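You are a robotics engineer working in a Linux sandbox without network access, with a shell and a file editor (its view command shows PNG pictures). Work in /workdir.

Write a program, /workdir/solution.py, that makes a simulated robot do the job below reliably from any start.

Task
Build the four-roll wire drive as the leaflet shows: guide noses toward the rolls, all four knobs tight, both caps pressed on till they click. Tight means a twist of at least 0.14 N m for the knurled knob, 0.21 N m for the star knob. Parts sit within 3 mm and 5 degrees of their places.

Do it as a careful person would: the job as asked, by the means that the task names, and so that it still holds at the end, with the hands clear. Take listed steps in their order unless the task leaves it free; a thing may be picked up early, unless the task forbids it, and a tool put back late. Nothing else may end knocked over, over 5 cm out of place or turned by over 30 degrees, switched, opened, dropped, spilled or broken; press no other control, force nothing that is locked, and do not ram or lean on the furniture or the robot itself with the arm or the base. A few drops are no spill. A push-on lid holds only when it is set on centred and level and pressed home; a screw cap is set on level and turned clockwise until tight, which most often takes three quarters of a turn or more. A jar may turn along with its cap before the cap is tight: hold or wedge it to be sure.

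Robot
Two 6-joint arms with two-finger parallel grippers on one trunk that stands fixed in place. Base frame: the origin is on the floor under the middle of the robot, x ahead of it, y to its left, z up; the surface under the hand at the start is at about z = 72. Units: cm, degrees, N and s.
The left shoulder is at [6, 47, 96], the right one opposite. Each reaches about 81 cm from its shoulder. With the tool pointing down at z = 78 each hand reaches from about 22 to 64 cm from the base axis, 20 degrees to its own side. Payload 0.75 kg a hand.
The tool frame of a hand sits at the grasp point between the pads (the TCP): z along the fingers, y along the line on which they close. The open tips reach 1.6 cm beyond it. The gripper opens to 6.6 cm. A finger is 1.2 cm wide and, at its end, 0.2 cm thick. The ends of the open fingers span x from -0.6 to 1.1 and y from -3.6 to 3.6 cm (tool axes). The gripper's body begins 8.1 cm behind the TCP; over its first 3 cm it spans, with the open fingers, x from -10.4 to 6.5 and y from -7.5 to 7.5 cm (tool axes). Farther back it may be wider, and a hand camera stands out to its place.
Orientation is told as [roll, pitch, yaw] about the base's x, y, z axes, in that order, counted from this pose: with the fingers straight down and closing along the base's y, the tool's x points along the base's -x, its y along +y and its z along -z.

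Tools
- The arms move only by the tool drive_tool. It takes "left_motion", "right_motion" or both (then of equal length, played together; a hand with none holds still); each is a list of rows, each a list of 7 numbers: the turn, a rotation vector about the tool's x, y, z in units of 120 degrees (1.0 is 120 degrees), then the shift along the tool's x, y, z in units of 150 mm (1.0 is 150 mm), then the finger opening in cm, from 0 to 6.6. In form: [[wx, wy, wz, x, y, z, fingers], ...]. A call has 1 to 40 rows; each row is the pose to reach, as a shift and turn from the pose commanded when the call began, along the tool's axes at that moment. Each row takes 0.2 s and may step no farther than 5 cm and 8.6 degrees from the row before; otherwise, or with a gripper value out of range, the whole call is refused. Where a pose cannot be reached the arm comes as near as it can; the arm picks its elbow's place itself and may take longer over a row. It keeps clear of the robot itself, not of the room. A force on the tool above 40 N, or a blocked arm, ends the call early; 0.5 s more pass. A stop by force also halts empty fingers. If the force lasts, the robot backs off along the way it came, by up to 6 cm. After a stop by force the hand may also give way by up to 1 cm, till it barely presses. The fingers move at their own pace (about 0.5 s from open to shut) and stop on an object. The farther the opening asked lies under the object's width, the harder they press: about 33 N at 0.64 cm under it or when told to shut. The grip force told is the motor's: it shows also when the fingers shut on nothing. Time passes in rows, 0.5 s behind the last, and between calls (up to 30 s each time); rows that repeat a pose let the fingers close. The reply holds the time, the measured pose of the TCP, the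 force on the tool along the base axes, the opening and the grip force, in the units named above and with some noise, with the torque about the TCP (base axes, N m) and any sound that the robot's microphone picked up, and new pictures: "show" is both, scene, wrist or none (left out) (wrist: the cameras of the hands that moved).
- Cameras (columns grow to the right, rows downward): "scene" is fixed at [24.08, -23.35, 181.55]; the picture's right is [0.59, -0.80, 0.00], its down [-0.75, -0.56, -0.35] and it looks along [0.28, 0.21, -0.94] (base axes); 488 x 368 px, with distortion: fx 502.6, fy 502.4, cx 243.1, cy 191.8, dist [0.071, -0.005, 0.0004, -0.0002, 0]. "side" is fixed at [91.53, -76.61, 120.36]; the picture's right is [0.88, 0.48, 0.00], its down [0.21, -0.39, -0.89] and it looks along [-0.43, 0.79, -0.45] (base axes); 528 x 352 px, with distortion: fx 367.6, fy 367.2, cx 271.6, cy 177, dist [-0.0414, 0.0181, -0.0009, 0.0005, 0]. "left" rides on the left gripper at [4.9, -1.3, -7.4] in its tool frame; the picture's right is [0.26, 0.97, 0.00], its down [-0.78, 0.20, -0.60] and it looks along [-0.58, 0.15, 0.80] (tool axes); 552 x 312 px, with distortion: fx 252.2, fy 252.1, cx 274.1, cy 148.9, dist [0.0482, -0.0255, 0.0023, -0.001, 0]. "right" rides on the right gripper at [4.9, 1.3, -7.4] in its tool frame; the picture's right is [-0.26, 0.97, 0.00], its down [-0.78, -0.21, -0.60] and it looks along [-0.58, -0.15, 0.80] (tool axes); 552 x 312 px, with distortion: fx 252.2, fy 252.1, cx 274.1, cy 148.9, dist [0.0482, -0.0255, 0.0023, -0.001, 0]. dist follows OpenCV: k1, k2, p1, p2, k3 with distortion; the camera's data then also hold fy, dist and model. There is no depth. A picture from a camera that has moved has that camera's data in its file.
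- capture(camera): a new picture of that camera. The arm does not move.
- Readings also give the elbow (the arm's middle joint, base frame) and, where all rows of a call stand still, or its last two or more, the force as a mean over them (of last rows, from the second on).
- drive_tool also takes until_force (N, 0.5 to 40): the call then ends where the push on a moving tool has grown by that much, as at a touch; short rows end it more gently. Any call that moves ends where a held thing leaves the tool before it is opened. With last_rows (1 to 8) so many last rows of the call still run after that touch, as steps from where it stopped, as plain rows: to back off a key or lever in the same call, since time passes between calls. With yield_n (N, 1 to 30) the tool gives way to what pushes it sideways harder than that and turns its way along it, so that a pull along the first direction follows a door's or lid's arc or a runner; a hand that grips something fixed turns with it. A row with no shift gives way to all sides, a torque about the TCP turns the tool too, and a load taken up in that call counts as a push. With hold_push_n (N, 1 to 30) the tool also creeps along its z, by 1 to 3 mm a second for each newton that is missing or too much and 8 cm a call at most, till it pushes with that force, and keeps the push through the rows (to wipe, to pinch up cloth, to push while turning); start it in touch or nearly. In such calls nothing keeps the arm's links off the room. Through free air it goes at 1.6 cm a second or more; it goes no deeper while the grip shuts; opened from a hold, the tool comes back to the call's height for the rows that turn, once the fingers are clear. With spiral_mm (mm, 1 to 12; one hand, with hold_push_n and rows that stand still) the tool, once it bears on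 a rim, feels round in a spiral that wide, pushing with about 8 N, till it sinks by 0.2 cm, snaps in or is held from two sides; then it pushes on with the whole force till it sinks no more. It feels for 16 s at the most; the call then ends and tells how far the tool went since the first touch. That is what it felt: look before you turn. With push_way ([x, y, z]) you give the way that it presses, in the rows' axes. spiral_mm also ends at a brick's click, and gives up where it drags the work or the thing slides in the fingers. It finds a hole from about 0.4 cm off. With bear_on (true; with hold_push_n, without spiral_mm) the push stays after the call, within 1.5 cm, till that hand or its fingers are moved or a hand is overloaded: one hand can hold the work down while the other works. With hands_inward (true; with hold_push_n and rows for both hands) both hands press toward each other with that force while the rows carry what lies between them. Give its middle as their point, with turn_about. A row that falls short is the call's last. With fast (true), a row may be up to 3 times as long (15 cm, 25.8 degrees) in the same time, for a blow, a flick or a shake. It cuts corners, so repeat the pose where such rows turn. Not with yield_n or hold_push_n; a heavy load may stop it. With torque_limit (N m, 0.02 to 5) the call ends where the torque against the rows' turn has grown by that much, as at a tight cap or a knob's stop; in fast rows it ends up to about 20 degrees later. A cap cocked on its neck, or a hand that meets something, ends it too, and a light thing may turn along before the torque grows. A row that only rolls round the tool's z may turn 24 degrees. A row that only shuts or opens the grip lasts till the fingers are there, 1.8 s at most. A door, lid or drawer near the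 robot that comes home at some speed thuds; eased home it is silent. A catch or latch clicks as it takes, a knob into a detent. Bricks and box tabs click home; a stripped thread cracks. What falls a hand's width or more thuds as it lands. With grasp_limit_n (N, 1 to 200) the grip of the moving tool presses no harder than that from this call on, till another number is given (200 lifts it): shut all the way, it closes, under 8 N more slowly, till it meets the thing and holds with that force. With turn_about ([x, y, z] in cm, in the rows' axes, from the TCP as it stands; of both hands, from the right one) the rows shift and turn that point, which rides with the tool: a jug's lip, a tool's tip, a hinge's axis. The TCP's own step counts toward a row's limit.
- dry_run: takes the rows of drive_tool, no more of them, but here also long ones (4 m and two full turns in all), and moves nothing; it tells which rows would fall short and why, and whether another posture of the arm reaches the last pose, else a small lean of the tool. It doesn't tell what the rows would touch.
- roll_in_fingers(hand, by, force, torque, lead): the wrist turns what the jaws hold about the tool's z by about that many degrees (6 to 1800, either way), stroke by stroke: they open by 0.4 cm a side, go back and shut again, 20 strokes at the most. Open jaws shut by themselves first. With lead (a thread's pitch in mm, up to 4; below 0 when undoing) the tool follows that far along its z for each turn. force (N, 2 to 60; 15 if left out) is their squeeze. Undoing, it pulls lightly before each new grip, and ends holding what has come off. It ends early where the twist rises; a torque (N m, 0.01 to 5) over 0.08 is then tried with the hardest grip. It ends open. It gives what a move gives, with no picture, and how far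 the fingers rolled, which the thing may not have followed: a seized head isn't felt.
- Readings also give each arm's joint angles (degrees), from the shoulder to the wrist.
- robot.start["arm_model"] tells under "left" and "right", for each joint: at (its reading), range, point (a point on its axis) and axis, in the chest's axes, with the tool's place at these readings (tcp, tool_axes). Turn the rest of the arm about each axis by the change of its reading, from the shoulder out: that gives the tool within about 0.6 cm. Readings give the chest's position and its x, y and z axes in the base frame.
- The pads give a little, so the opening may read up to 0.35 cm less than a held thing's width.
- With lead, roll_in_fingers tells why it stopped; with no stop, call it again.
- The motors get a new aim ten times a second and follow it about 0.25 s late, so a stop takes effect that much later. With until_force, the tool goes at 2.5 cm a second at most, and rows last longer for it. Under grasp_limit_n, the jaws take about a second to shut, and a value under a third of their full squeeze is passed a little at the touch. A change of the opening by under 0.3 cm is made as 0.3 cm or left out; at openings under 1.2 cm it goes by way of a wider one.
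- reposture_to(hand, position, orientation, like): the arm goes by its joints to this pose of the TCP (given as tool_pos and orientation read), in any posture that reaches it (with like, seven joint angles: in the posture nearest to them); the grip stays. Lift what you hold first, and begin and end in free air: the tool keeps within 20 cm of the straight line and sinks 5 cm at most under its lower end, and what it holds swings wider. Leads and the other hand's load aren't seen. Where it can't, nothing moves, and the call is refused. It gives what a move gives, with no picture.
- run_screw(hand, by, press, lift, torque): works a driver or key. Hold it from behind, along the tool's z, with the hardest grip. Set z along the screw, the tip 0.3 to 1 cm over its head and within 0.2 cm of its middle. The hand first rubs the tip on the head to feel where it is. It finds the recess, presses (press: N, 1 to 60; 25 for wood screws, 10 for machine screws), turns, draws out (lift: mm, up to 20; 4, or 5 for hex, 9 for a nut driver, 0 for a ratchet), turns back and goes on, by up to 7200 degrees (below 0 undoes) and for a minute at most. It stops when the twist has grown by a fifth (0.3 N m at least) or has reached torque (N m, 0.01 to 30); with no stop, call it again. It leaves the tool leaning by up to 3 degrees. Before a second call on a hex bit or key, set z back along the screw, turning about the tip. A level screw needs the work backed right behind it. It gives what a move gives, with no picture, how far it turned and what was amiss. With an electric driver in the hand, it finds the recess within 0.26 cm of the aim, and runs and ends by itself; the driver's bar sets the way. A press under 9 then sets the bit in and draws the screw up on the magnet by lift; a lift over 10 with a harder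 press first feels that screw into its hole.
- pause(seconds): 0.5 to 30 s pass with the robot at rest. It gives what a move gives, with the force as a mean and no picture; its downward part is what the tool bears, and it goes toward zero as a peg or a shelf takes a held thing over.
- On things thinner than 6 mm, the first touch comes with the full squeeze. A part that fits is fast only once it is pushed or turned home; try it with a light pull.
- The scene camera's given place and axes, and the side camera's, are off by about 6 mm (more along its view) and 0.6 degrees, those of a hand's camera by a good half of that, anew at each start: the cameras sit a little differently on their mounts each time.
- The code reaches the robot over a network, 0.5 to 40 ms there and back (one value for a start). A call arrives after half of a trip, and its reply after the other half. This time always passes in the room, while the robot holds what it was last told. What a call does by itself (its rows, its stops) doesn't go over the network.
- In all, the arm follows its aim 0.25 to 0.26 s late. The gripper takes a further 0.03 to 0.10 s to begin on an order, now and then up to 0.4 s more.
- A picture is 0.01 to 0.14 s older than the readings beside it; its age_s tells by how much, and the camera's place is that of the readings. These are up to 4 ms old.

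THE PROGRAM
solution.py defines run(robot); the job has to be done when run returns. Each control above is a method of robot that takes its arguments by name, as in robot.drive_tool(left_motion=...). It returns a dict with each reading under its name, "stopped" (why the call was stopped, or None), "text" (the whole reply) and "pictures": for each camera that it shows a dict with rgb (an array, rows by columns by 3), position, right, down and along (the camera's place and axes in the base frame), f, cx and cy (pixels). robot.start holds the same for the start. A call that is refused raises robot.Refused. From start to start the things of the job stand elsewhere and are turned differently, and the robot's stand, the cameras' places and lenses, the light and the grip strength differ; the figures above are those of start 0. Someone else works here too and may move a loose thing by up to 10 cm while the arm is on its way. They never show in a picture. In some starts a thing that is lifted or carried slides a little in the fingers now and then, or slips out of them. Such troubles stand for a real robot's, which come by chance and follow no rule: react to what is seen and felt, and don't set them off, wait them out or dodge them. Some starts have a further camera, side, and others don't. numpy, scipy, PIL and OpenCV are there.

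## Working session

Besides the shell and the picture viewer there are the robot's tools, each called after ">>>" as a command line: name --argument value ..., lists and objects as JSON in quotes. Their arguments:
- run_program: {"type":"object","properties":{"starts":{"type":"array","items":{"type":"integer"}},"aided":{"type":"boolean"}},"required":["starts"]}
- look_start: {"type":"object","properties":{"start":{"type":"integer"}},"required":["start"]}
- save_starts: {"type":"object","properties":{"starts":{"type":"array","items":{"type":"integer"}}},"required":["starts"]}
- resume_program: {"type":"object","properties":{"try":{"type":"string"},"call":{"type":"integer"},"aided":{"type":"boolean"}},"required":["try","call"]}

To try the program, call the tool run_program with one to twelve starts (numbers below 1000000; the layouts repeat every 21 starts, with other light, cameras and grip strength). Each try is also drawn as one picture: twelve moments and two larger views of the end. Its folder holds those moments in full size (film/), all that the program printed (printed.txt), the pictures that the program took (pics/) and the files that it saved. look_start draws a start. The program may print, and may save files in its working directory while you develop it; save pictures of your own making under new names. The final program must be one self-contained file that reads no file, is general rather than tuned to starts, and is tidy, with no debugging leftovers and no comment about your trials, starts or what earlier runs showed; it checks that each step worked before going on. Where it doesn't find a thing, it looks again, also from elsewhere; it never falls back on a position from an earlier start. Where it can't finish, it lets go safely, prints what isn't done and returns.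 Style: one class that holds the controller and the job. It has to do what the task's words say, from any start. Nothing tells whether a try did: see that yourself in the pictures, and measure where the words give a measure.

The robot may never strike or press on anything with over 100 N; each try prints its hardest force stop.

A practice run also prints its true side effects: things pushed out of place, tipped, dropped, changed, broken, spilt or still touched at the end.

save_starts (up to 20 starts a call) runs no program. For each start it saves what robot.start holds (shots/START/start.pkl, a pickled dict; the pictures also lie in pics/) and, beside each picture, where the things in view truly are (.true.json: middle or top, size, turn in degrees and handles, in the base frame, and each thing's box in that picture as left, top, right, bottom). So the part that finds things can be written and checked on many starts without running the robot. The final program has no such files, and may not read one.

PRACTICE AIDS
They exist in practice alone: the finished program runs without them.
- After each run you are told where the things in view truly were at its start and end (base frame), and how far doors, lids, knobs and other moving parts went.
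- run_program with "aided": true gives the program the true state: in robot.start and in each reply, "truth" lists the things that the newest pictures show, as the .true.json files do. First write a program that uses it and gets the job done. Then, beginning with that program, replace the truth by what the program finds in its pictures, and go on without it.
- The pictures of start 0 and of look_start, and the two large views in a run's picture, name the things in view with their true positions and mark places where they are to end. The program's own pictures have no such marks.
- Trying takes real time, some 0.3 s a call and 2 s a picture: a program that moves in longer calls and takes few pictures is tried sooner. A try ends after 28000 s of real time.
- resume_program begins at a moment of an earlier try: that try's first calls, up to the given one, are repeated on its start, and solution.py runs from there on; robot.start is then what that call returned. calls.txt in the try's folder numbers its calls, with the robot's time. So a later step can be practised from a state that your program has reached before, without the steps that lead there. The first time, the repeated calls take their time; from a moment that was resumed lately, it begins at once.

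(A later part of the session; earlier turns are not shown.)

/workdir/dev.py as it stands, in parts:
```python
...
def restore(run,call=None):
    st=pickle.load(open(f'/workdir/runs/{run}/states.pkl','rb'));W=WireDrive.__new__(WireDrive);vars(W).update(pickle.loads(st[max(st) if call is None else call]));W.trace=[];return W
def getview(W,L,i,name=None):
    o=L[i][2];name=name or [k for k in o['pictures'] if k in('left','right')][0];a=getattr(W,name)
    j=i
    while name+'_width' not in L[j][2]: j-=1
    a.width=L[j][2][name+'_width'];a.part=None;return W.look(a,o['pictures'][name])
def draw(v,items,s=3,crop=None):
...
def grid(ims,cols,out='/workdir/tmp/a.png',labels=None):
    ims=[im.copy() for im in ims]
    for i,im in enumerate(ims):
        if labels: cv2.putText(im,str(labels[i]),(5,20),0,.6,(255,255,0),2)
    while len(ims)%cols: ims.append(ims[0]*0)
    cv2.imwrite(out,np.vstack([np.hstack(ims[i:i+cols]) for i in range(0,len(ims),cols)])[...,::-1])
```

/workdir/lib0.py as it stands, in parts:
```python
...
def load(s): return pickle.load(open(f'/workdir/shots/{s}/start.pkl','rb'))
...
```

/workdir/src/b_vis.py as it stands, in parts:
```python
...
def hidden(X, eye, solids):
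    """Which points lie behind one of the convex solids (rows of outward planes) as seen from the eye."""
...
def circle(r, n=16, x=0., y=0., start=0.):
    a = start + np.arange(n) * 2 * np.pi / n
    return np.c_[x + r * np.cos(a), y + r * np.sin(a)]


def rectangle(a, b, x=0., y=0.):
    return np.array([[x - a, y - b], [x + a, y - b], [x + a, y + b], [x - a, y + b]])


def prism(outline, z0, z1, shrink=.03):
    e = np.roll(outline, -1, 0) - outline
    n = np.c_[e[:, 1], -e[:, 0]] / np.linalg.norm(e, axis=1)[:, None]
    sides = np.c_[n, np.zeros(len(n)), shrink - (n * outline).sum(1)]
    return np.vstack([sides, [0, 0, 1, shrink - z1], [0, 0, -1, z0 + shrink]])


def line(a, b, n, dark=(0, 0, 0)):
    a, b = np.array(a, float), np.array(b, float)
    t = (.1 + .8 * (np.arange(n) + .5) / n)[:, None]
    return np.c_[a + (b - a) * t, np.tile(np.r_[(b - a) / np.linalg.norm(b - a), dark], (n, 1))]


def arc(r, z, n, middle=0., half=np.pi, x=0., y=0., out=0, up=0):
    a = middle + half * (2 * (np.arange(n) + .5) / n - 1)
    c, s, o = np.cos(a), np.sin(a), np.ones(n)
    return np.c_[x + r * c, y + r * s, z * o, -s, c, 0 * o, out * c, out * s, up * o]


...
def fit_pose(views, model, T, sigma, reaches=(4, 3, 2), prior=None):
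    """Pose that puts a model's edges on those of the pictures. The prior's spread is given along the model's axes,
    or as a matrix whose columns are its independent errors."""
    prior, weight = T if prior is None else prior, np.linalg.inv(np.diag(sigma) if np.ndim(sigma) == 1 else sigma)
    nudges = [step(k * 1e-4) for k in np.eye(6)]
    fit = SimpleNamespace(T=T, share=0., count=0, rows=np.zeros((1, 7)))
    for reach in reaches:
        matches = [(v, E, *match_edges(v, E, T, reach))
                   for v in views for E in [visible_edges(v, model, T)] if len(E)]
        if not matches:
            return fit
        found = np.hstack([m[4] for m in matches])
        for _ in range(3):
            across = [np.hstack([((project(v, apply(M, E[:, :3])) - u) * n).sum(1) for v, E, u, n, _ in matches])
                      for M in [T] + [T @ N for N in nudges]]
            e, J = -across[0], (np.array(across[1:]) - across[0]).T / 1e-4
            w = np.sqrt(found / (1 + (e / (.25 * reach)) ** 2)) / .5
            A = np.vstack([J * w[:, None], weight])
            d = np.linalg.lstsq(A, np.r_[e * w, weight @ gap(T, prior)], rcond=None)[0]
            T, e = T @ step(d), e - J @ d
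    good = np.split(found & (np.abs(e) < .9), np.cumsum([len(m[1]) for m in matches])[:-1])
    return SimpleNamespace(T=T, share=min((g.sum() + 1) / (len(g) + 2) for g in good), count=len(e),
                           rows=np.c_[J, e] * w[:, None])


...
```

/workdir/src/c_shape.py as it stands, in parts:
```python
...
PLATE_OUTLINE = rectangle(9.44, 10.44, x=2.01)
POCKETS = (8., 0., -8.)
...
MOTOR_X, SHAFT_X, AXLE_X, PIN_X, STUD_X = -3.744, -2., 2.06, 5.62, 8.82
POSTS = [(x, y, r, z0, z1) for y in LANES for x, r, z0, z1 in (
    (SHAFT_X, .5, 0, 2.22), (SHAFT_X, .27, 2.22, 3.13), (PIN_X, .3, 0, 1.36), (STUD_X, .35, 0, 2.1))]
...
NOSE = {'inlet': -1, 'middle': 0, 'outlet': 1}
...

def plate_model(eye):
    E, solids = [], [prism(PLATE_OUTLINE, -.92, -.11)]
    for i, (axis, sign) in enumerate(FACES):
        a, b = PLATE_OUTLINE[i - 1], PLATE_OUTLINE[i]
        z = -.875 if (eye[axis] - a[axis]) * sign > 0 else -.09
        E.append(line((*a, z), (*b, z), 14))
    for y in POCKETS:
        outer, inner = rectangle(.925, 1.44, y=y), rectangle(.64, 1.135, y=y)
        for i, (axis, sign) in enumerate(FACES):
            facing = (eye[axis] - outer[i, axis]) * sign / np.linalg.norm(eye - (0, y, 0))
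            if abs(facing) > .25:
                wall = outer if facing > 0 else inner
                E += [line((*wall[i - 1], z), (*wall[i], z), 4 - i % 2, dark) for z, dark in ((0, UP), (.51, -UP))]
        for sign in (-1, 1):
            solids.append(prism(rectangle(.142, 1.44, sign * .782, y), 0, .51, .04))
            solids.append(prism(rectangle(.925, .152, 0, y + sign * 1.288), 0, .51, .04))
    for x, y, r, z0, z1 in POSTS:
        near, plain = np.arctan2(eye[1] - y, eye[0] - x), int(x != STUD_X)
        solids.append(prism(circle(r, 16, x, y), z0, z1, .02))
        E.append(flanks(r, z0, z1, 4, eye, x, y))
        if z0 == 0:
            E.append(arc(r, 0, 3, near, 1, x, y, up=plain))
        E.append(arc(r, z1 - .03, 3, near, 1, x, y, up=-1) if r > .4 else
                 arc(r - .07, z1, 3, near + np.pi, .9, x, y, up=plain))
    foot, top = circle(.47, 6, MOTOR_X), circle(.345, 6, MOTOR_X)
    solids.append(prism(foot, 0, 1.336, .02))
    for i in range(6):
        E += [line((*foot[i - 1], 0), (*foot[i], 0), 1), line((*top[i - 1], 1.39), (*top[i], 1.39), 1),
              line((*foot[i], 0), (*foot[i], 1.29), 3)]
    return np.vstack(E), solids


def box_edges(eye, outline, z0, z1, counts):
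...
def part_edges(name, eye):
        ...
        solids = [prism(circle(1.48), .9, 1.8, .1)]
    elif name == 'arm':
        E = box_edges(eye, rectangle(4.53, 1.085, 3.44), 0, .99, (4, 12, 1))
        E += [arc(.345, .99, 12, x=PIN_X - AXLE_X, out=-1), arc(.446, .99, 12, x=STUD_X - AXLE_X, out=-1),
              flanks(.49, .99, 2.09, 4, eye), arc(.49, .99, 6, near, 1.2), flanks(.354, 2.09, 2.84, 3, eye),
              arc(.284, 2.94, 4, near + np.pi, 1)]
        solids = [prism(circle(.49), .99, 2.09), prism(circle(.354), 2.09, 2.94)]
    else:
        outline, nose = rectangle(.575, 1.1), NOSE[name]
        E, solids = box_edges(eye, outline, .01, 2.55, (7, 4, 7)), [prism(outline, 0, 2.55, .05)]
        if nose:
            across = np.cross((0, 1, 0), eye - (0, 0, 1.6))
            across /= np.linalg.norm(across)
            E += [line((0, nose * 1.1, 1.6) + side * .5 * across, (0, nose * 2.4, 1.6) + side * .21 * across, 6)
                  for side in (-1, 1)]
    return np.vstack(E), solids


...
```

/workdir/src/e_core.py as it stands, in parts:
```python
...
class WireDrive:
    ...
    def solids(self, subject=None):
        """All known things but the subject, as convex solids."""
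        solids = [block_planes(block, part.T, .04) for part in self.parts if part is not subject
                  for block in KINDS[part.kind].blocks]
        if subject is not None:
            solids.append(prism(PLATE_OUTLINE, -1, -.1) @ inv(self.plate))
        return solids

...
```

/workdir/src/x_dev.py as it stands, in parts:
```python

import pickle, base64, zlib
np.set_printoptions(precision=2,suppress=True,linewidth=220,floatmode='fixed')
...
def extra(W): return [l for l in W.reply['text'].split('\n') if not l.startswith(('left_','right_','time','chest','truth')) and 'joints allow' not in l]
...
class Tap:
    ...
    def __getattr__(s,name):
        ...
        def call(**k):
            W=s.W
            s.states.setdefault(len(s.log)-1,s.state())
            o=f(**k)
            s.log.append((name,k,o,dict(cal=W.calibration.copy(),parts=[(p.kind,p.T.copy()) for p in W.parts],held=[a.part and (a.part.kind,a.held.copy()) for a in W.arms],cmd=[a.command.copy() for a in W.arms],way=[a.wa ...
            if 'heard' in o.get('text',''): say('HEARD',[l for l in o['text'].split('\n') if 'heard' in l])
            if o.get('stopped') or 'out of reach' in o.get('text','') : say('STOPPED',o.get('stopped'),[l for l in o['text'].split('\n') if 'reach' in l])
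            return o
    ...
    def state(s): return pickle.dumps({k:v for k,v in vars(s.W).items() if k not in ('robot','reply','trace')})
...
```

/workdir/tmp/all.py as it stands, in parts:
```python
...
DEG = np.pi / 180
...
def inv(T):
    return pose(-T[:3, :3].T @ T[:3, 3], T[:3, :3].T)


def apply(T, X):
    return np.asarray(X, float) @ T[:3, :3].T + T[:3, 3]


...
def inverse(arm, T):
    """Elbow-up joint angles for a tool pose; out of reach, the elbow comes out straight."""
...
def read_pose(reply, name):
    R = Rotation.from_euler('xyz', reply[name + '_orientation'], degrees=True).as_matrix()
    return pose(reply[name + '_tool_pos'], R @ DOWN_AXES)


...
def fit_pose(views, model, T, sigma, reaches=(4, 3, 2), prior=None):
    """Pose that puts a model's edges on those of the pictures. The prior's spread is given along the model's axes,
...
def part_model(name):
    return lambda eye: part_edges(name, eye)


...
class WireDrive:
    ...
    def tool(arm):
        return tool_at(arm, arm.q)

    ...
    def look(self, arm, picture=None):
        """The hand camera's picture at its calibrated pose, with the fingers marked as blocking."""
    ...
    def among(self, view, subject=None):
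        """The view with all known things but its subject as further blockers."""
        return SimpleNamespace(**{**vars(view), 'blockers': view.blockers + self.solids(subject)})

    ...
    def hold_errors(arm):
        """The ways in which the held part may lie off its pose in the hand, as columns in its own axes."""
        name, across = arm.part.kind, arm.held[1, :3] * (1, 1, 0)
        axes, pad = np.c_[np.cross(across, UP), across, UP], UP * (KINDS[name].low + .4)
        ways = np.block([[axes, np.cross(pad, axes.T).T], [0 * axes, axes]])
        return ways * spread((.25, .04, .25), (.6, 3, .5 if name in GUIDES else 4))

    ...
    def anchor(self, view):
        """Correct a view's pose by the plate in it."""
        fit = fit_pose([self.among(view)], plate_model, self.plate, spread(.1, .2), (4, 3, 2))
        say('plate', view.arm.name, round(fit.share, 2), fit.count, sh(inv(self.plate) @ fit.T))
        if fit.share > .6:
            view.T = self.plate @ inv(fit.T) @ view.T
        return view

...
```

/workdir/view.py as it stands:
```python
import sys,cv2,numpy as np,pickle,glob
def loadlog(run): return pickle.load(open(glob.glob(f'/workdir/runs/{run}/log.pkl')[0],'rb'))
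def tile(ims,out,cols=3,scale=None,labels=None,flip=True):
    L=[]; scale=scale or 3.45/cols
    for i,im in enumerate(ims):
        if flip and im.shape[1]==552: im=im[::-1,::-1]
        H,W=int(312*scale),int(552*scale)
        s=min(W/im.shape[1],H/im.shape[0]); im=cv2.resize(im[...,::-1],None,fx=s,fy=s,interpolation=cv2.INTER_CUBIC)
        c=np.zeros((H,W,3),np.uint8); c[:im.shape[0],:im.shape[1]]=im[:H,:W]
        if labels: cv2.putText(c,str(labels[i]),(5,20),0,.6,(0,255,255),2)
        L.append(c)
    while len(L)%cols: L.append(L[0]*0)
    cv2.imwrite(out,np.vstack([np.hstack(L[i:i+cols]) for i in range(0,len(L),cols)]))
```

View /workdir/tmp/a.png

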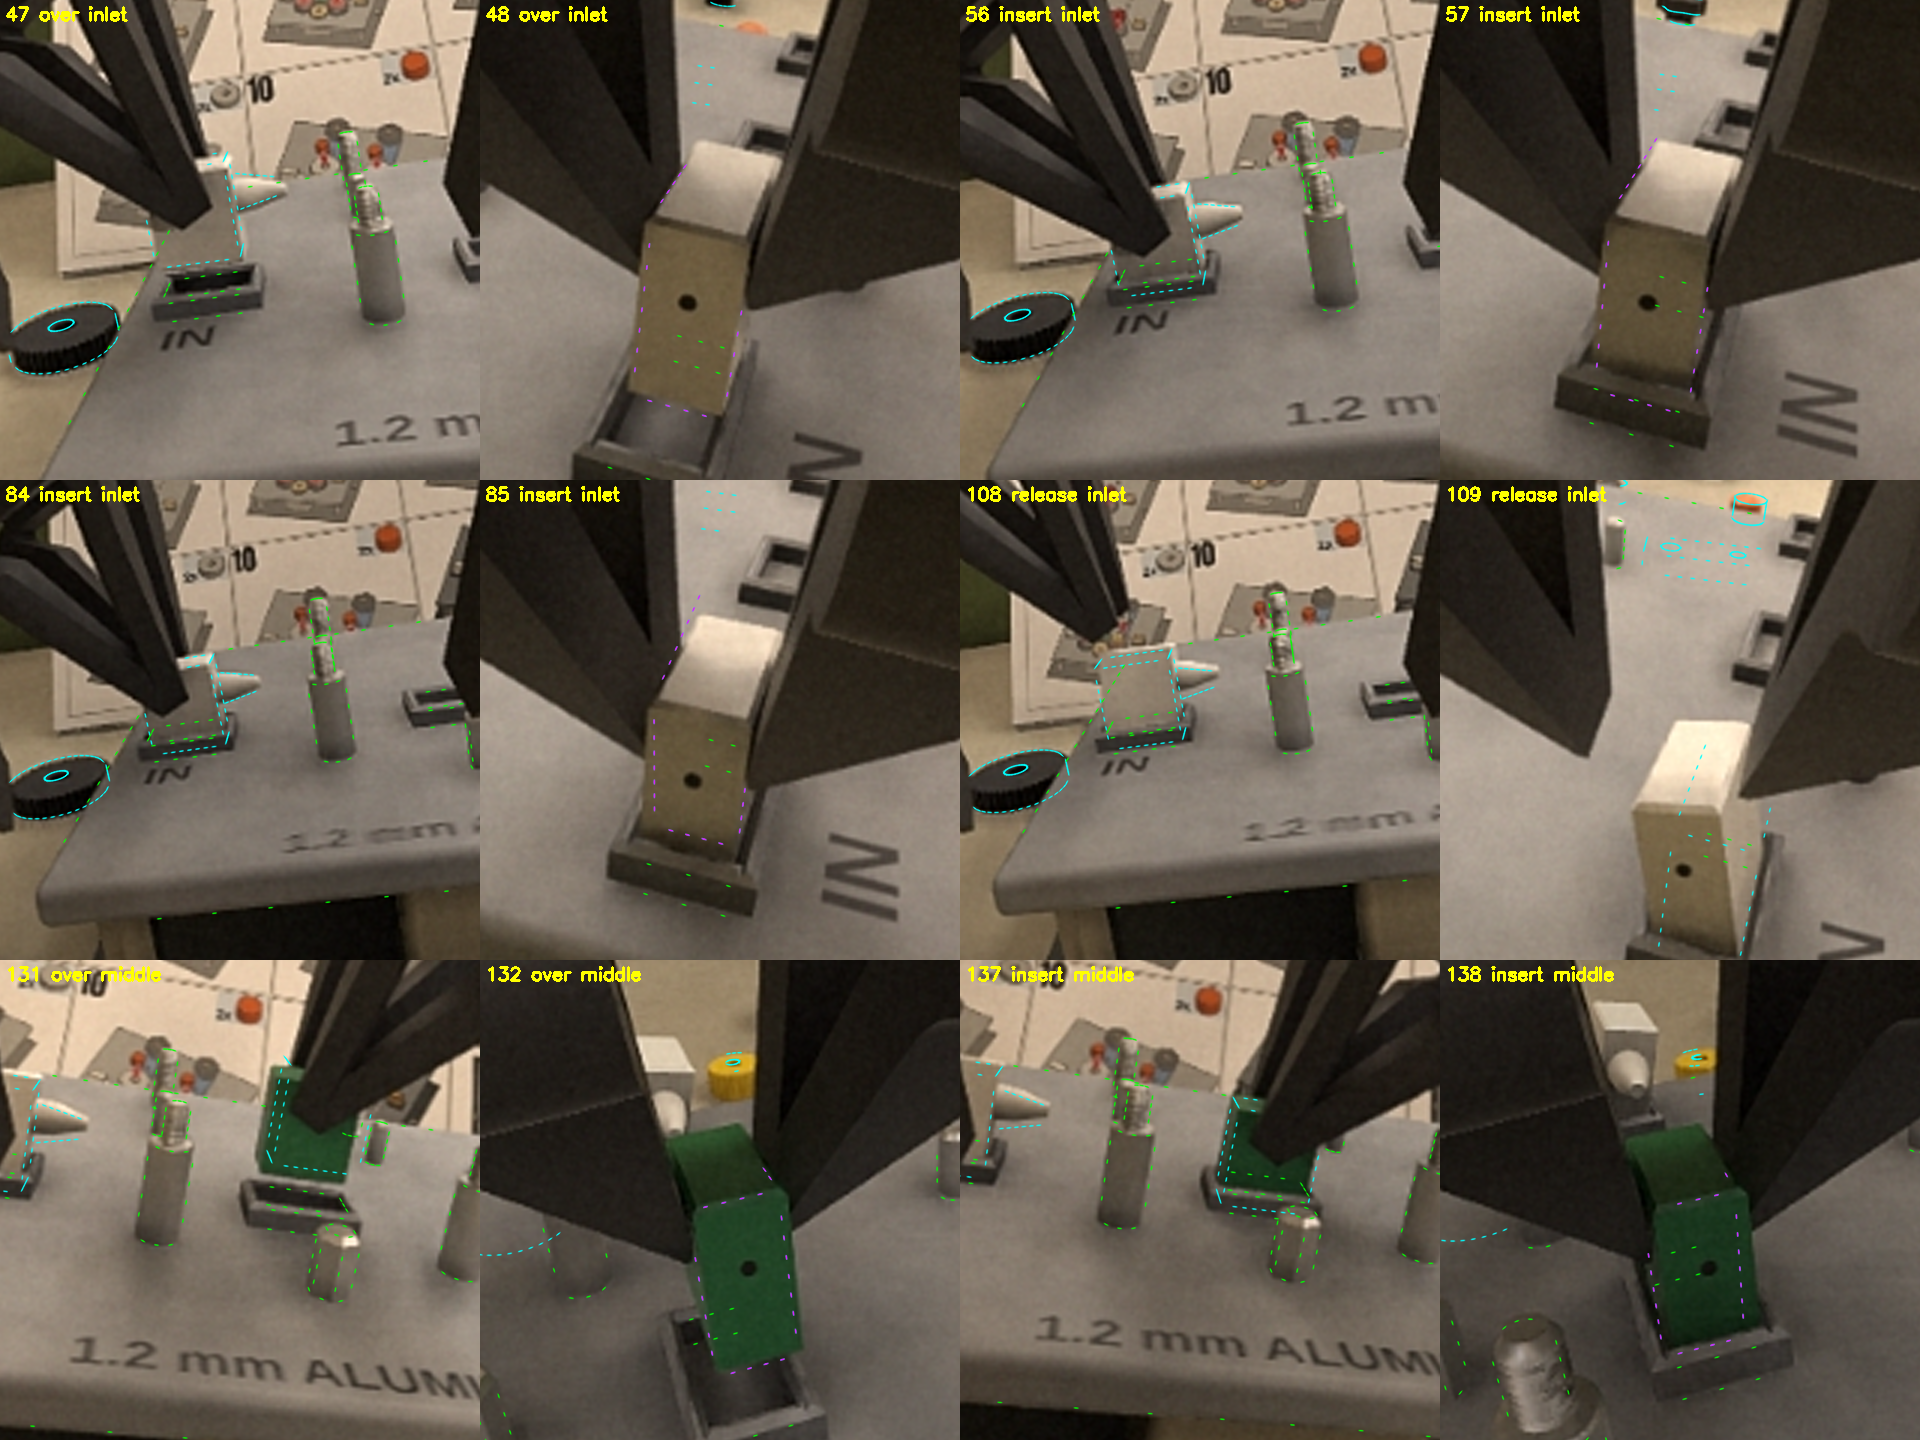

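```bash
cd /workdir; python - <<'E'
def sub(f,a,b,n=1):
    s=open(f).read(); assert a in s,(f,a); open(f,'w').write(s.replace(a,b,n))
sub('src/x_dev.py',"""            s.states.setdefault(len(s.log)-1,s.state())
            o=f(**k)
            s.log.append((name,k,o,""","""            if s.log[-1][2].get('pictures') or name=='capture' or k.get('show'): s.states.setdefault(len(s.log)-1,s.state())
            o=f(**k);slim=dict(o,text='\\n'.join(extra(SimpleNamespace(reply=o))),pictures={c:{a:b for a,b in p.items() if a!='rgb'} for c,p in (o.get('pictures') or {}).items()})
            if 'truth' in o: slim['truth']=pickle.dumps(o['truth'])
            s.log.append((name,{a:np.float32(b) if 'motion' in a else b for a,b in k.items()},slim,""")
sub('dev.py',"""    a.width=L[j][2]""","""    if 'rgb' not in o['pictures'][name]: o=dict(o,pictures={name:dict(o['pictures'][name],rgb=cv2.imread(f'/workdir/runs/{L[0][1]["run"]}/pics/{i:03d}_{name}.png')[...,::-1])})
    a.width=L[j][2]""")
sub('view.py',"""def loadlog(run): return pickle.load(open(glob.glob(f'/workdir/runs/{run}/log.pkl')[0],'rb'))""","""def loadlog(run):
    L=pickle.load(open(glob.glob(f'/workdir/runs/{run}/log.pkl')[0],'rb'));L[0][1]['run']=run
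    for l in L:
        if isinstance(l[2].get('truth'),bytes): l[2]['truth']=pickle.loads(l[2]['truth'])
    return L""")
E
cat >> dev.py <<'E'
def at_call(run,L,i):
    """state as it was right after the picture call i, before evaluation as far as logged"""
    st=pickle.load(open(f'/workdir/runs/{run}/states.pkl','rb'));W=WireDrive.__new__(WireDrive);vars(W).update(pickle.loads(st[max(k for k in st if k<i)]));W.reply={}
    for a in W.arms:
        j=i
        while a.name+'_width' not in L[j][2]: j-=1
        a.q=inverse(a,read_pose(L[j][2],a.name));a.width=L[j][2][a.name+'_width']
        if a.part: a.part.T=W.tool(a)@a.held
    return W
def pic(L,i):
    o=L[i][2];name=[k for k in o['pictures'] if k in('left','right')][0];p=o['pictures'][name]
    return name,p if 'rgb' in p else dict(p,rgb=cv2.imread(f'/workdir/runs/{L[0][1]["run"]}/pics/{i:03d}_{name}.png')[...,::-1])
def views_at(W,L,calls): return [W.look(getattr(W,n),p) for n,p in (pic(L,i) for i in calls)]
E
python - <<'E'
from dev import *
run='020_start5';L=loadlog(run)
print(np.abs(np.int16(L[48][2]['pictures']['left']['rgb'])-cv2.imread('runs/020_start5/pics/048_left.png')[...,::-1]).max())
for i in range(103,110): print(i,L[i][0],L[i][2].get('left_tool_pos'),L[i][2].get('left_force'),L[i][2].get('left_width'),[(t['centre'],t['tilt']) for t in L[i][2].get('truth',[]) if 'inlet' in t['name']])
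print([(i,[t['tilt'] for t in L[i][2].get('truth',[]) if 'inlet' in t['name']]) for i in range(500,1150,13) if L[i][2].get('pictures')])
ims=[]
for i in (48,76,132,188,190,189):
    if not L[i][2].get('pictures') or not L[i-1][2].get('pictures'): continue
    W=at_call(run,L,i);a=[a for a in W.arms if a.part][0];V=[W.anchor(v) for v in views_at(W,L,(i-1,i))]
    fit=fit_pose([W.among(v,a.part) for v in V],part_model(a.part.kind),V[-1].T@inv(a.mount)@a.held,W.hold_errors(a),(7,5,3,2));print(i,fit.share)
    ims+=[draw(W.among(v,a.part),[(part_model(a.part.kind),fit.T,(255,0,255))],z,(apply(fit.T,(0,0,1.3)),240)) for v,z in zip(V,(8,4))]
grid(ims,4)
E
```

```text
[ WARN:0@0.365] global loadsave.cpp:275 findDecoder imread_('runs/020_start5/pics/048_left.png'): can't open/read file: check file path/integrity
Traceback (most recent call last):
  File "<stdin>", line 3, in <module>
TypeError: 'NoneType' object is not subscriptable
```

View /workdir/tmp/a.png

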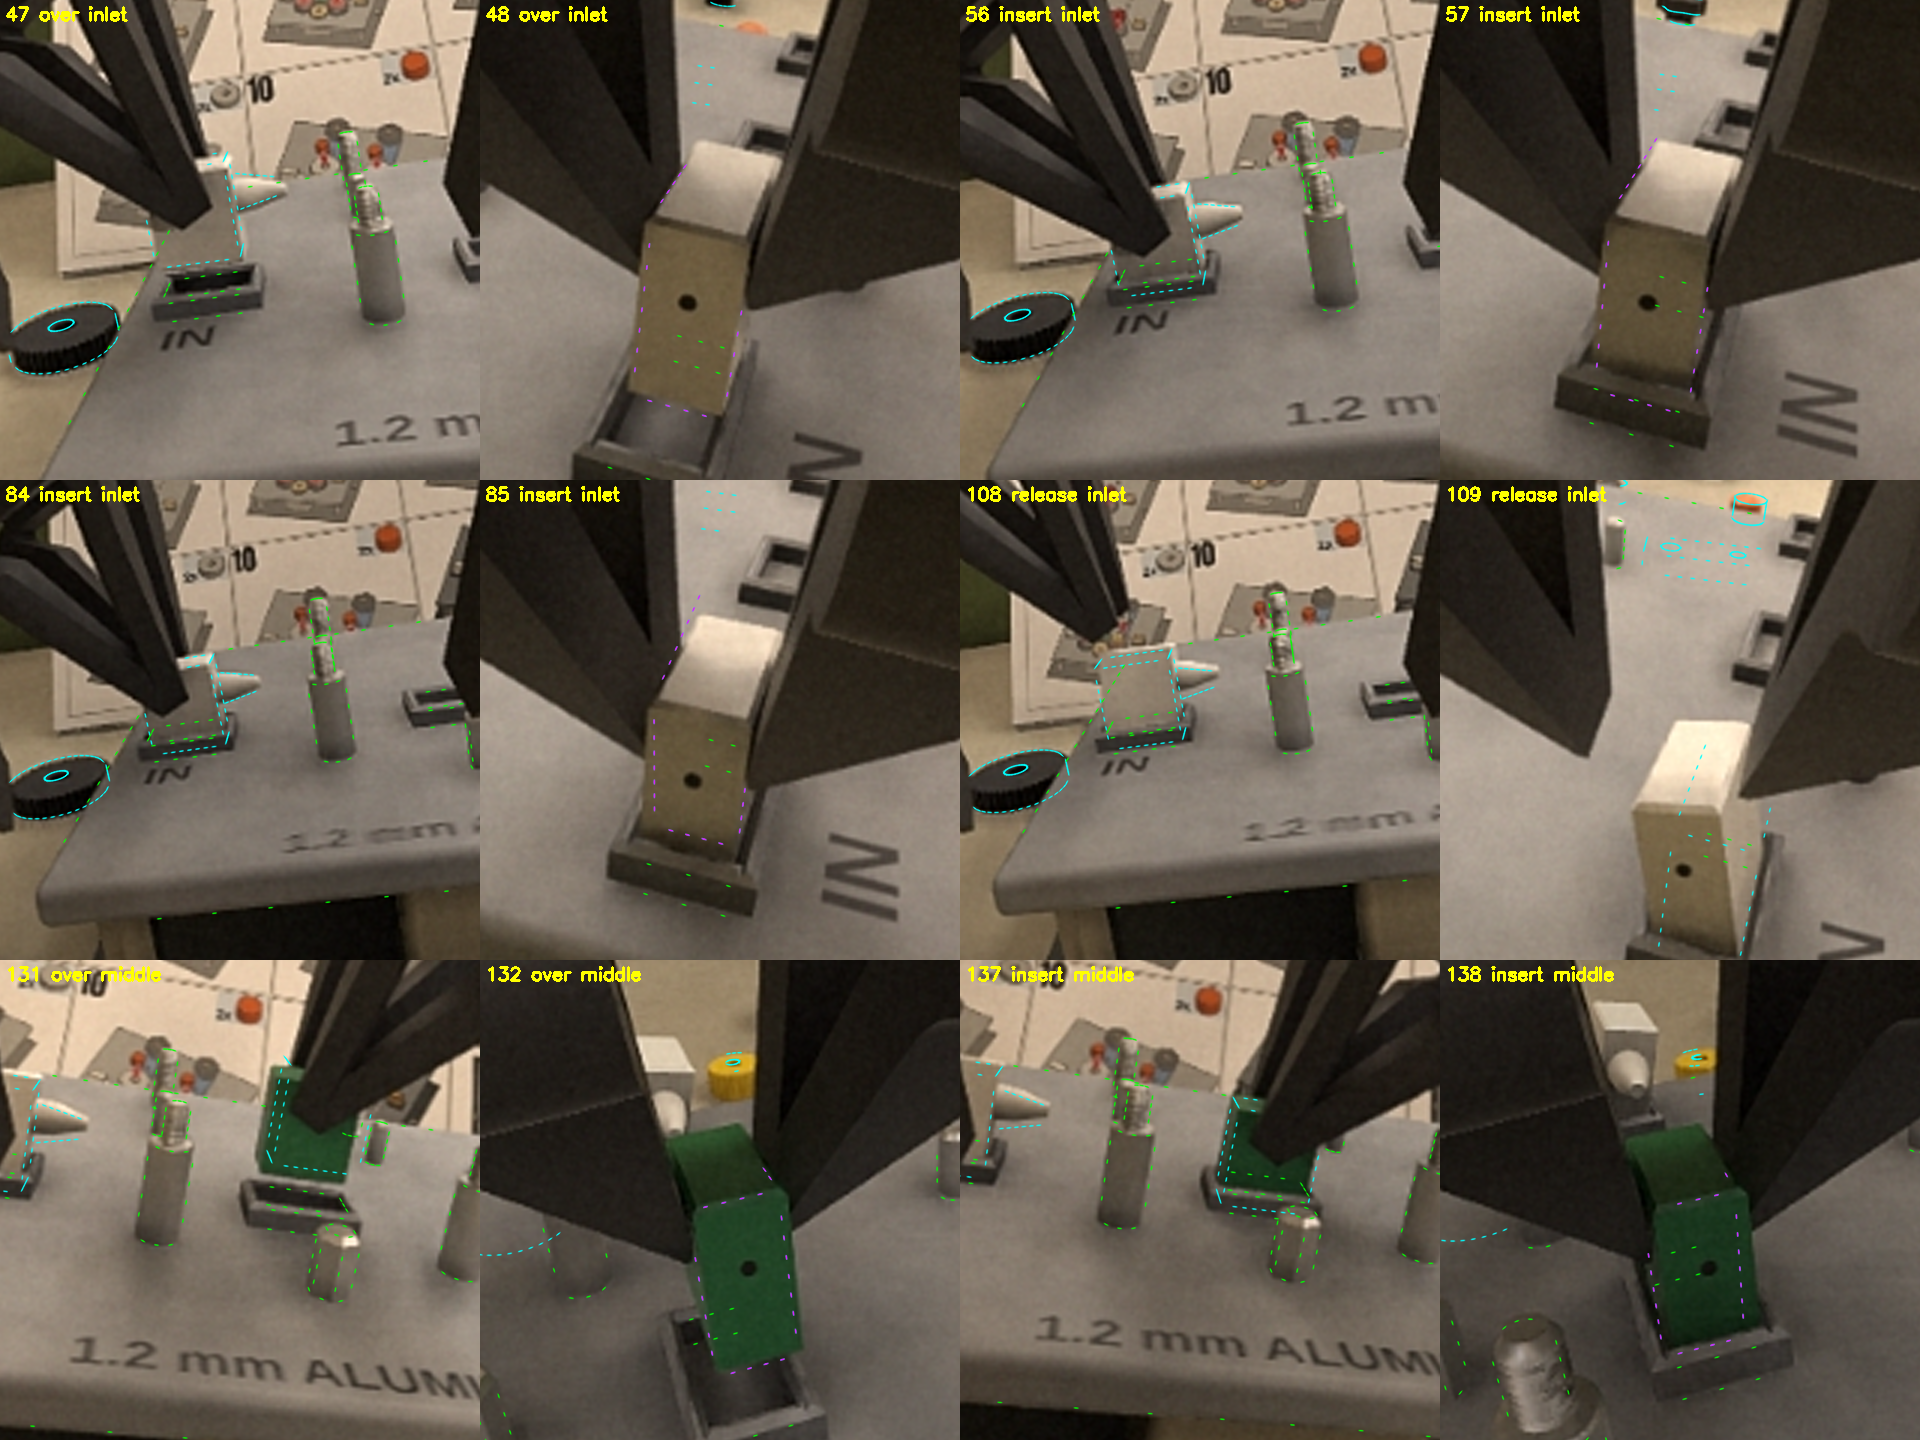

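```bash
cd /workdir; ls runs/020_start5/pics | grep png | sed -n '20,40p' | tr '\n' ' '; python - <<'E'
def sub(f,a,b,n=1):
    s=open(f).read(); assert a in s,(f,a); open(f,'w').write(s.replace(a,b))
sub('src/x_dev.py',"""            if 'truth' in o: slim""","""            for c,p in (o.get('pictures') or {}).items(): os.makedirs('my',exist_ok=True);cv2.imwrite(f'my/{len(s.log):03d}_{c}.png',np.uint8(p['rgb'])[...,::-1])
            if 'truth' in o: slim""")
sub('src/x_dev.py',"import pickle,","import os, pickle,")
sub('dev.py','/pics/{i:03d}','/my/{i:03d}')
E
cat > t49.py <<'E'
from dev import *
run='020_start5';L=loadlog(run)
for i in range(103,110): print(i,L[i][0],L[i][2].get('left_tool_pos'),L[i][2].get('left_force'),L[i][2].get('left_width'),[(t['centre'],t['tilt']) for t in L[i][2].get('truth',[]) if 'inlet' in t['name']])
print([(i,t['tilt']) for i in range(500,1150,7) for t in L[i][2].get('truth',[]) if 'inlet' in t['name'] and L[i][2].get('pictures')])
ims=[]
for i in (48,76,132,183,184,185,186,187,188,189):
    if not L[i][2].get('pictures') or not L[i-1][2].get('pictures'): continue
    W=at_call(run,L,i);a=[a for a in W.arms if a.part][0];V=[W.anchor(v) for v in views_at(W,L,(i-1,i))]
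    fit=fit_pose([W.among(v,a.part) for v in V],part_model(a.part.kind),V[-1].T@inv(a.mount)@a.held,W.hold_errors(a),(7,5,3,2));print(i,fit.share)
    ims+=[draw(W.among(v,a.part),[(part_model(a.part.kind),fit.T,(255,0,255))],z,(apply(fit.T,(0,0,1.3)),240)) for v,z in zip(V,(8,4))]
grid(ims,4)
E
python t49.py
```

```text
030_left.png 031_left.png 033_left.png 036_right.png 038_right.png 039_right.png 042_left.png 044_left.png 045_left.png 047_left.png 050_right.png 051_right.png 053_right.png 054_right.png 057_left.png 058_left.png 060_left.png 061_left.png 063_left.png 069_right.png 070_left.png 103 drive_tool [53.9, 3.73, 80.32] [-6.6, 4.5, 7.6] 1.09 [([54.0, 2.9, 78.8], 2)]
104 capture None None None [([54.0, 2.9, 78.8], 2)]
105 capture None None None [([54.0, 2.9, 78.8], 2)]
106 drive_tool [54.32, 3.88, 79.83] [-1.0, 0.1, 6.5] 2.03 [([54.0, 2.9, 78.8], 0)]
107 drive_tool [54.67, 4.17, 82.42] [2.5, -1.0, -1.6] 1.98 [([54.2, 2.8, 78.9], 14)]
108 capture None None None [([54.2, 2.8, 78.9], 14)]
109 capture None None None [([54.2, 2.8, 78.9], 14)]
[(500, 14), (507, 14), (528, 14), (549, 14), (556, 14), (654, 14), (661, 14), (668, 14), (675, 14), (759, 14), (766, 0), (773, 0), (815, 0), (822, 0), (829, 0), (857, 0), (871, 0), (892, 0), (899, 0), (906, 0), (920, 0), (934, 0), (955, 0), (969, 0), (976, 0), (990, 0), (997, 0), (1004, 0), (1025, 0), (1032, 0), (1039, 0), (1046, 0), (1067, 0), (1081, 0), (1088, 0), (1095, 0), (1102, 0), (1109, 0), (1116, 0), (1130, 0), (1144, 0)]
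plate right 0.89 186 [ 0.08 -0.01  0.01  0.01  0.08 -0.07]
plate left 0.92 23 [ 0.07 -0.01  0.03  0.13 -0.02  0.04]
48 0.6666666666666666
plate right 0.9 174 [ 0.03  0.03  0.03  0.09 -0.01  0.06]
plate left 0.96 22 [ 0.06 -0.04  0.03  0.16 -0.02  0.02]
76 0.7727272727272727
plate left 0.86 159 [-0.02  0.03  0.02 -0.19 -0.10 -0.06]
plate right 0.91 98 [ 0.04  0.04  0.00 -0.08 -0.00  0.17]
132 0.68
plate left 0.89 157 [-0.04  0.04 -0.08 -0.07 -0.09 -0.09]
plate right 0.96 25 [ 0.01  0.04 -0.01  0.02 -0.00 -0.01]
188 0.7
```

View /workdir/tmp/a.png

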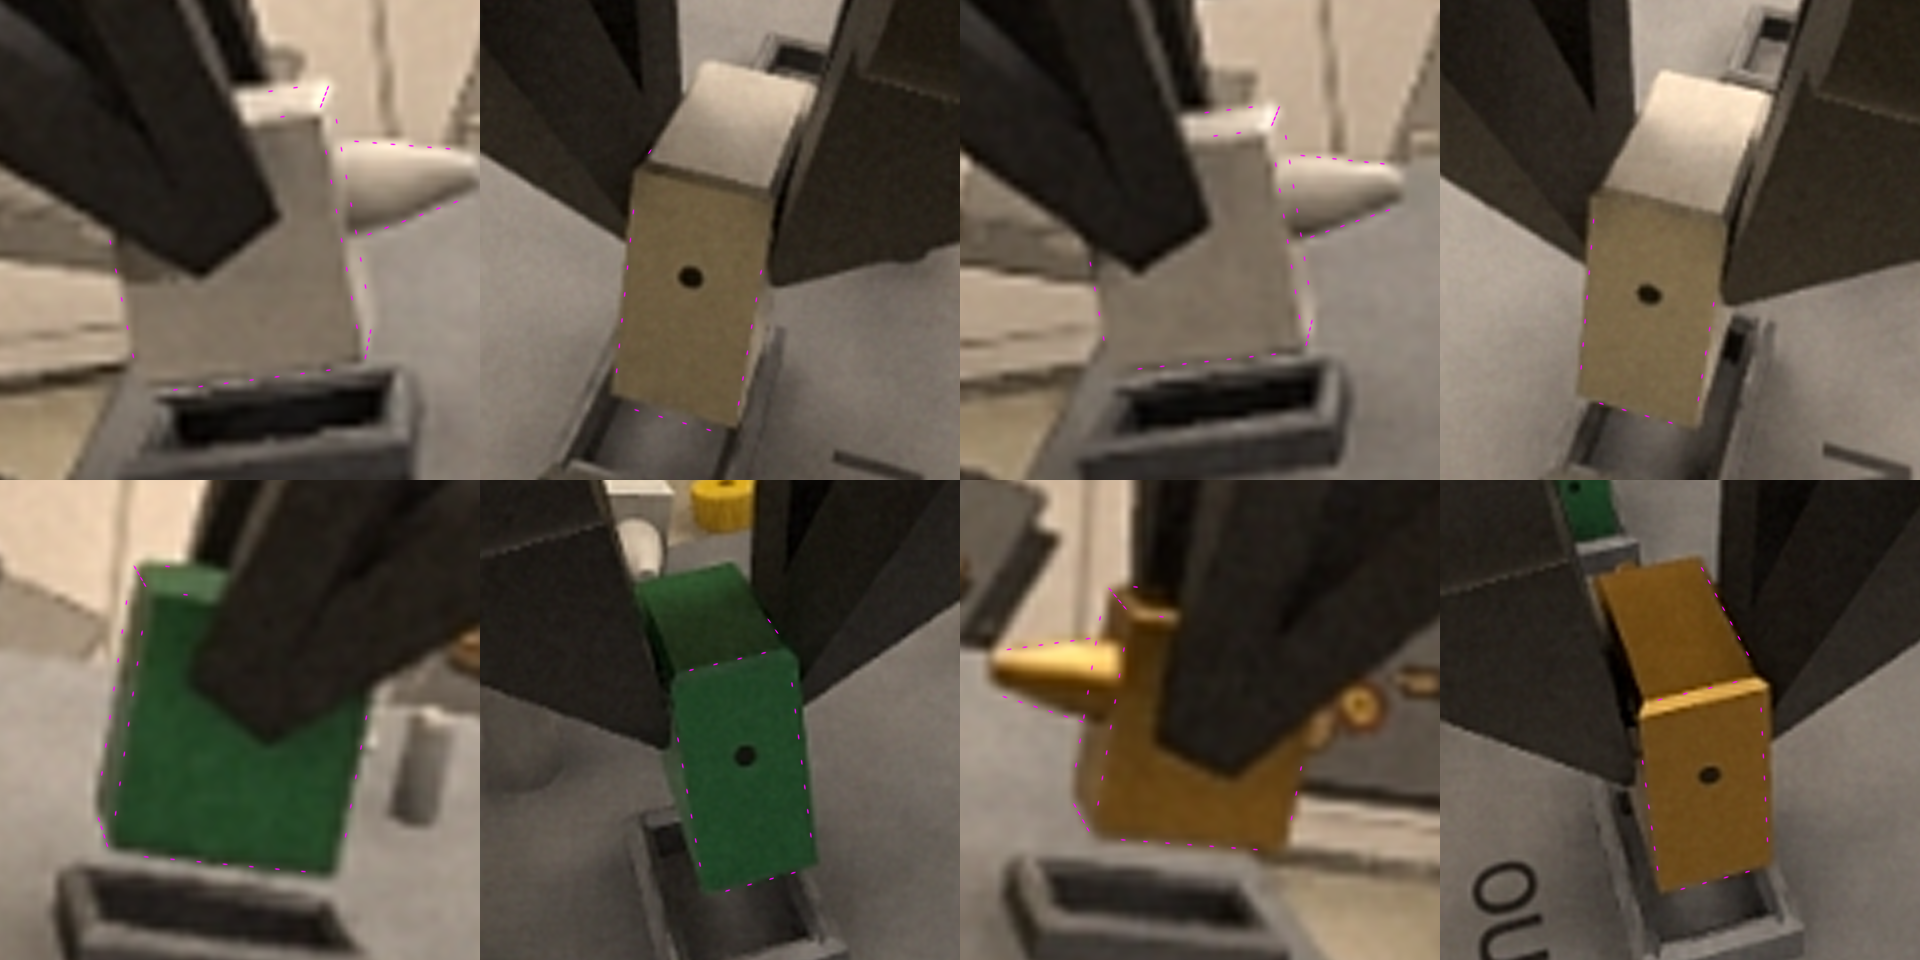

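```bash
cd /workdir; cat > t50.py <<'E'
from dev import *
import sys
for run in sys.argv[1:]:
  L=loadlog(run);W=restore(run)
  def last(i,key):
    while key not in L[i][2]: i-=1
    return i
  for i in range(2,len(L)):
    n=L[i][3]['note']
    if n.startswith('release') and not L[i-1][3]['note'].startswith('release'):
        nm='left' if 'left_motion' in L[i][1] else 'right';j=last(i-1,nm+'_tool_pos');P=[np.array(L[k][2][nm+'_tool_pos']) for k in (j,i,i+1)];a=getattr(W,nm)
        qs=[inverse(a,read_pose(L[k][2],nm)) for k in (j,i,i+1)];k=i-1
        while L[k][3]['note'][:6]=='insert' and 'hold_push_n' not in L[k][1]: k-=1
        print(i,n[8:].ljust(6),nm[0],'push' if 'hold_push_n' in L[k][1] else '    ','open',P[1]-P[0],'rise',(P[2]-P[0])[:2],'F',L[j][2][nm+'_force'],'dq',(qs[1]-qs[0])/DEG)
E
python t50.py 020_start5; grep -n "hover" runs/020_start5/say.txt | awk '{print $1,$4,$5,$6,$7}' | sed -n '1,30p' | tr '\n' ';'
```

```text
106 inlet  l      open [ 0.42  0.15 -0.49] rise [0.77 0.44] F [-6.6, 4.5, 7.6] dq [ 0.26  0.33  0.42 -0.11 -1.49 -0.01]
163 middle r push open [-0.05 -0.06 -0.33] rise [-0.07 -0.23] F [-3.5, -4.4, 9.7] dq [ 0.03 -0.15  0.95  0.15 -0.94 -0.17]
199 outlet r push open [ 0.09  0.00 -0.08] rise [-0.04 -0.14] F [-5.1, -4.0, 7.1] dq [-0.03 -0.07  0.35  0.09 -0.67  0.03]
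222 pinion r      open [0.01 0.00 0.00] rise [-0.10 -0.05] F [-5.2, -6.5, 5.6] dq [ 0.04  0.06 -0.10 -0.15  0.07  0.08]
251 gear   l      open [ 0.00 -0.07  0.29] rise [ 0.07 -0.21] F [-3.6, 3.8, 4.5] dq [ 0.02 -0.00 -0.49 -0.11  0.52 -0.09]
293 gear   r push open [ 0.01  0.03 -0.08] rise [-0.13 -0.13] F [-3.6, -3.5, 9.9] dq [ 0.02  0.14 -0.12 -0.00 -0.02  0.01]
317 drive  l      open [-0.08  0.05 -0.04] rise [-0.06 -0.02] F [0.1, -0.2, 1.2] dq [-0.00 -0.16  0.36 -0.06 -0.06  0.07]
342 drive  l      open [ 0.00 -0.08  0.08] rise [-0.04 -0.03] F [-7.5, 9.4, 7.2] dq [-0.06  0.04 -0.14  0.25 -0.01 -0.24]
365 knurl  l      open [-0.03  0.15 -0.28] rise [0.11 0.26] F [5.6, -4.0, 6.4] dq [-0.00 -0.07  0.61  0.28 -0.35 -0.16]
433 knurl  l      open [-0.11  0.03 -0.07] rise [-0.04  0.07] F [3.5, -2.9, 3.2] dq [-0.02  0.01 -0.04  0.07  0.40 -0.12]
501 arm    r      open [0.13 0.12 0.59] rise [0.03 0.17] F [-5.8, -5.8, 3.2] dq [-0.09  0.25 -1.57  0.01  1.30 -0.06]
525 arm    r      open [ 0.07 -0.02  0.12] rise [ 0.02 -0.09] F [1.4, -0.2, 2.1] dq [-0.02  0.12 -0.50 -0.16  0.41 -0.02]
553 star   r push open [-0.03 -0.04 -0.18] rise [-0.15 -0.21] F [-2.5, -2.7, 1.2] dq [ 0.02 -0.22  1.01 -1.10 -1.03  1.18]
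673 star   r      open [0.16 0.13 0.26] rise [0.11 0.26] F [3.7, 1.2, -0.4] dq [-0.06 -0.08 -0.15  0.15 -0.47 -0.57]
760 press  r      open [ 0.16 -0.39 -0.13] rise [-0.19 -0.38] F [1.0, 1.3, 6.8] dq [-0.49 -0.55  1.34  0.53 -0.95 -0.79]
787 press  r push open [0.04 0.05 0.00] rise [-0.11 -0.01] F [-2.7, -0.8, 8.4] dq [ 0.03 -0.01  0.07 -0.09 -0.27  0.08]
843 cap    r push open [ 0.16  0.33 -0.13] rise [-0.02  0.14] F [-13.8, -13.0, 17.4] dq [ 0.12  0.57 -0.61 -0.10 -0.76 -0.03]
38:[43 [0.04 0.00 0.05] ;46:[49 [ 0.03 0.08 -0.19];47:[50 [-0.10 0.00 -0.19] ;48:[51 [-0.01 -0.10 0.05] ;49:[52 [-0.07 0.06 -0.24] ;71:[71 [ 0.09 0.05 -0.03];78:[77 [ 0.12 -0.09 0.20];79:[78 [-0.16 -0.04 -0.19] ;80:[79 [ 0.19 -0.03 0.30];81:[80 [-0.00 0.07 -0.38] ;94:[89 [ 0.67 0.03 -0.20];95:[90 [ 0.14 0.43 -0.34];96:[91 [ 0.14 0.21 -0.34];97:[92 [ 0.03 0.42 -0.75];108:[99 [ 0.53 0.01 -0.24];109:[100 [ 0.42 0.22 -0.22];110:[101 [ 0.01 0.36 -0.82];111:[102 [ 0.01 0.37 -0.81];125:[113 [ 0.01 0.51 -0.95];126:[114 [ 0.08 0.09 -0.22];127:[115 [ 0.04 0.08 -0.25];136:[126 [-0.10 0.15 0.07] ;137:[127 [0.04 0.10 0.09] ;145:[133 [-0.02 -0.04 -0.33] ;159:[142 [-0.26 0.01 -0.24] ;160:[143 [ 0.12 -0.03 -0.06];161:[144 [0.03 0.01 0.03] ;176:[155 [-0.15 -0.03 -0.35] ;177:[156 [-0.00 -0.04 -0.02] ;195:[170 [ 0.17 0.15 -0.08];
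```

```bash
cd /workdir; python - <<'E'
def sub(f,a,b,n=1):
    s=open(f).read(); assert a in s,(f,a); open(f,'w').write(s.replace(a,b,n))
f='src/b_vis.py'
sub(f,'''        found = np.hstack([m[4] for m in matches])
''','''        found = np.hstack([m[4] for m in matches])
        blur = np.hstack([14 / ((apply(T, E[:, :3]) - v.T[:3, 3]) @ v.T[:3, 2]) for v, E, *_ in matches]).clip(1)
''')
sub(f,'''            w = np.sqrt(found / (1 + (e / (.25 * reach)) ** 2)) / .5
''','''            w = np.sqrt(found / (1 + (e / blur / (.25 * reach)) ** 2)) / (.5 * blur)
''')
sub(f,"(np.abs(e) < .9)","(np.abs(e) < .9 * blur)")
f='src/c_shape.py'
sub(f,'''        outline, nose = rectangle(.575, 1.1), NOSE[name]
        E, solids = box_edges(eye, outline, .01, 2.55, (7, 4, 7)), [prism(outline, 0, 2.55, .05)]
''','''        outline, nose = rectangle(.59, 1.1), NOSE[name]
        E, solids = box_edges(eye, outline, .01, 2.55, (7, 4, 7)), [prism(outline, 0, 2.55, .05)]
        end = np.sign(eye[1])
        if end != nose and abs(eye[1]) - 1.1 > .4 * np.linalg.norm(eye) and np.linalg.norm(eye) < 14:
            E.append(arc(.1, 1.1 * end, 8, y=1.6, out=-1)[:, [0, 2, 1, 3, 5, 4, 6, 8, 7]])  # the wire's hole
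''')
sub(f,'''def plate_model(eye):
    E, solids = [], [prism(PLATE_OUTLINE, -.92, -.11)]
''','''PLATE_SOLIDS = ([prism(PLATE_OUTLINE, -.92, -.11), prism(circle(.47, 6, MOTOR_X), 0, 1.336, .02)]
                + [prism(circle(r, 16, x, y), z0, z1, .02) for x, y, r, z0, z1 in POSTS]
                + [prism(wall, 0, .51, .04) for y in POCKETS for sign in (-1, 1)
                   for wall in (rectangle(.142, 1.44, sign * .782, y), rectangle(.925, .152, 0, y + sign * 1.288))])


def plate_model(eye):
    E = []
''')
sub(f,'''        for sign in (-1, 1):
            solids.append(prism(rectangle(.142, 1.44, sign * .782, y), 0, .51, .04))
            solids.append(prism(rectangle(.925, .152, 0, y + sign * 1.288), 0, .51, .04))
''','')
sub(f,'''        solids.append(prism(circle(r, 16, x, y), z0, z1, .02))
''','')
sub(f,'''    solids.append(prism(foot, 0, 1.336, .02))
''','')
sub(f,'''              line((*foot[i], 0), (*foot[i], 1.29), 3)]
    return np.vstack(E), solids''','''              line((*foot[i], 0), (*foot[i], 1.29), 3)]
    return np.vstack(E), PLATE_SOLIDS''')
f='src/e_core.py'
sub(f,'''        if subject is not None:
            solids.append(prism(PLATE_OUTLINE, -1, -.1) @ inv(self.plate))
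        return solids''','''        return solids if subject is None else solids + [solid @ inv(self.plate) for solid in PLATE_SOLIDS]''')
E
cat > t51.py <<'E'
from dev import *
run='020_start5';L=loadlog(run)
W=at_call(run,L,48);a=W.left;v=views_at(W,L,[48])[0];eye=apply(inv(a.part.T),v.T[:3,3]);E,sol=part_edges('inlet',eye);X=apply(a.part.T,E[:,:3]);top=(E[:,2]>2.5)
print(eye);print(apply(inv(v.tool),X[top])[::3])
for j,S in enumerate(sol): print('own',hidden(E[top,:3],eye,[S])*1)
for j,S in enumerate(v.blockers[:4]): print(j,hidden(X[top],v.T[:3,3],[S])*1)
E
python t51.py
```

```text
[-1.29  7.91  7.03]
[[ 0.54 -0.59 -0.04]
 [-0.11 -0.59  0.33]
 [-0.77 -0.59  0.71]
 [-1.07  0.12  0.88]
 [-0.55  0.59  0.58]
 [ 0.11  0.59  0.21]
 [ 0.84  0.35 -0.21]
 [ 0.84 -0.35 -0.21]]
own [0 0 0 0 0 0 0 0 0 0 0 0 0 0 0 0 0 0 0 0 0 0]
0 [1 1 1 1 1 1 1 1 0 0 0 0 0 0 0 0 0 0 0 0 0 0]
1 [1 1 1 1 1 1 1 1 1 1 1 0 0 0 0 0 0 0 0 1 1 1]
2 [0 0 0 0 0 0 0 0 0 0 0 0 1 1 1 1 1 1 0 0 0 0]
3 [0 0 0 0 0 0 0 0 0 0 0 0 0 0 0 0 0 0 0 0 0 0]
```

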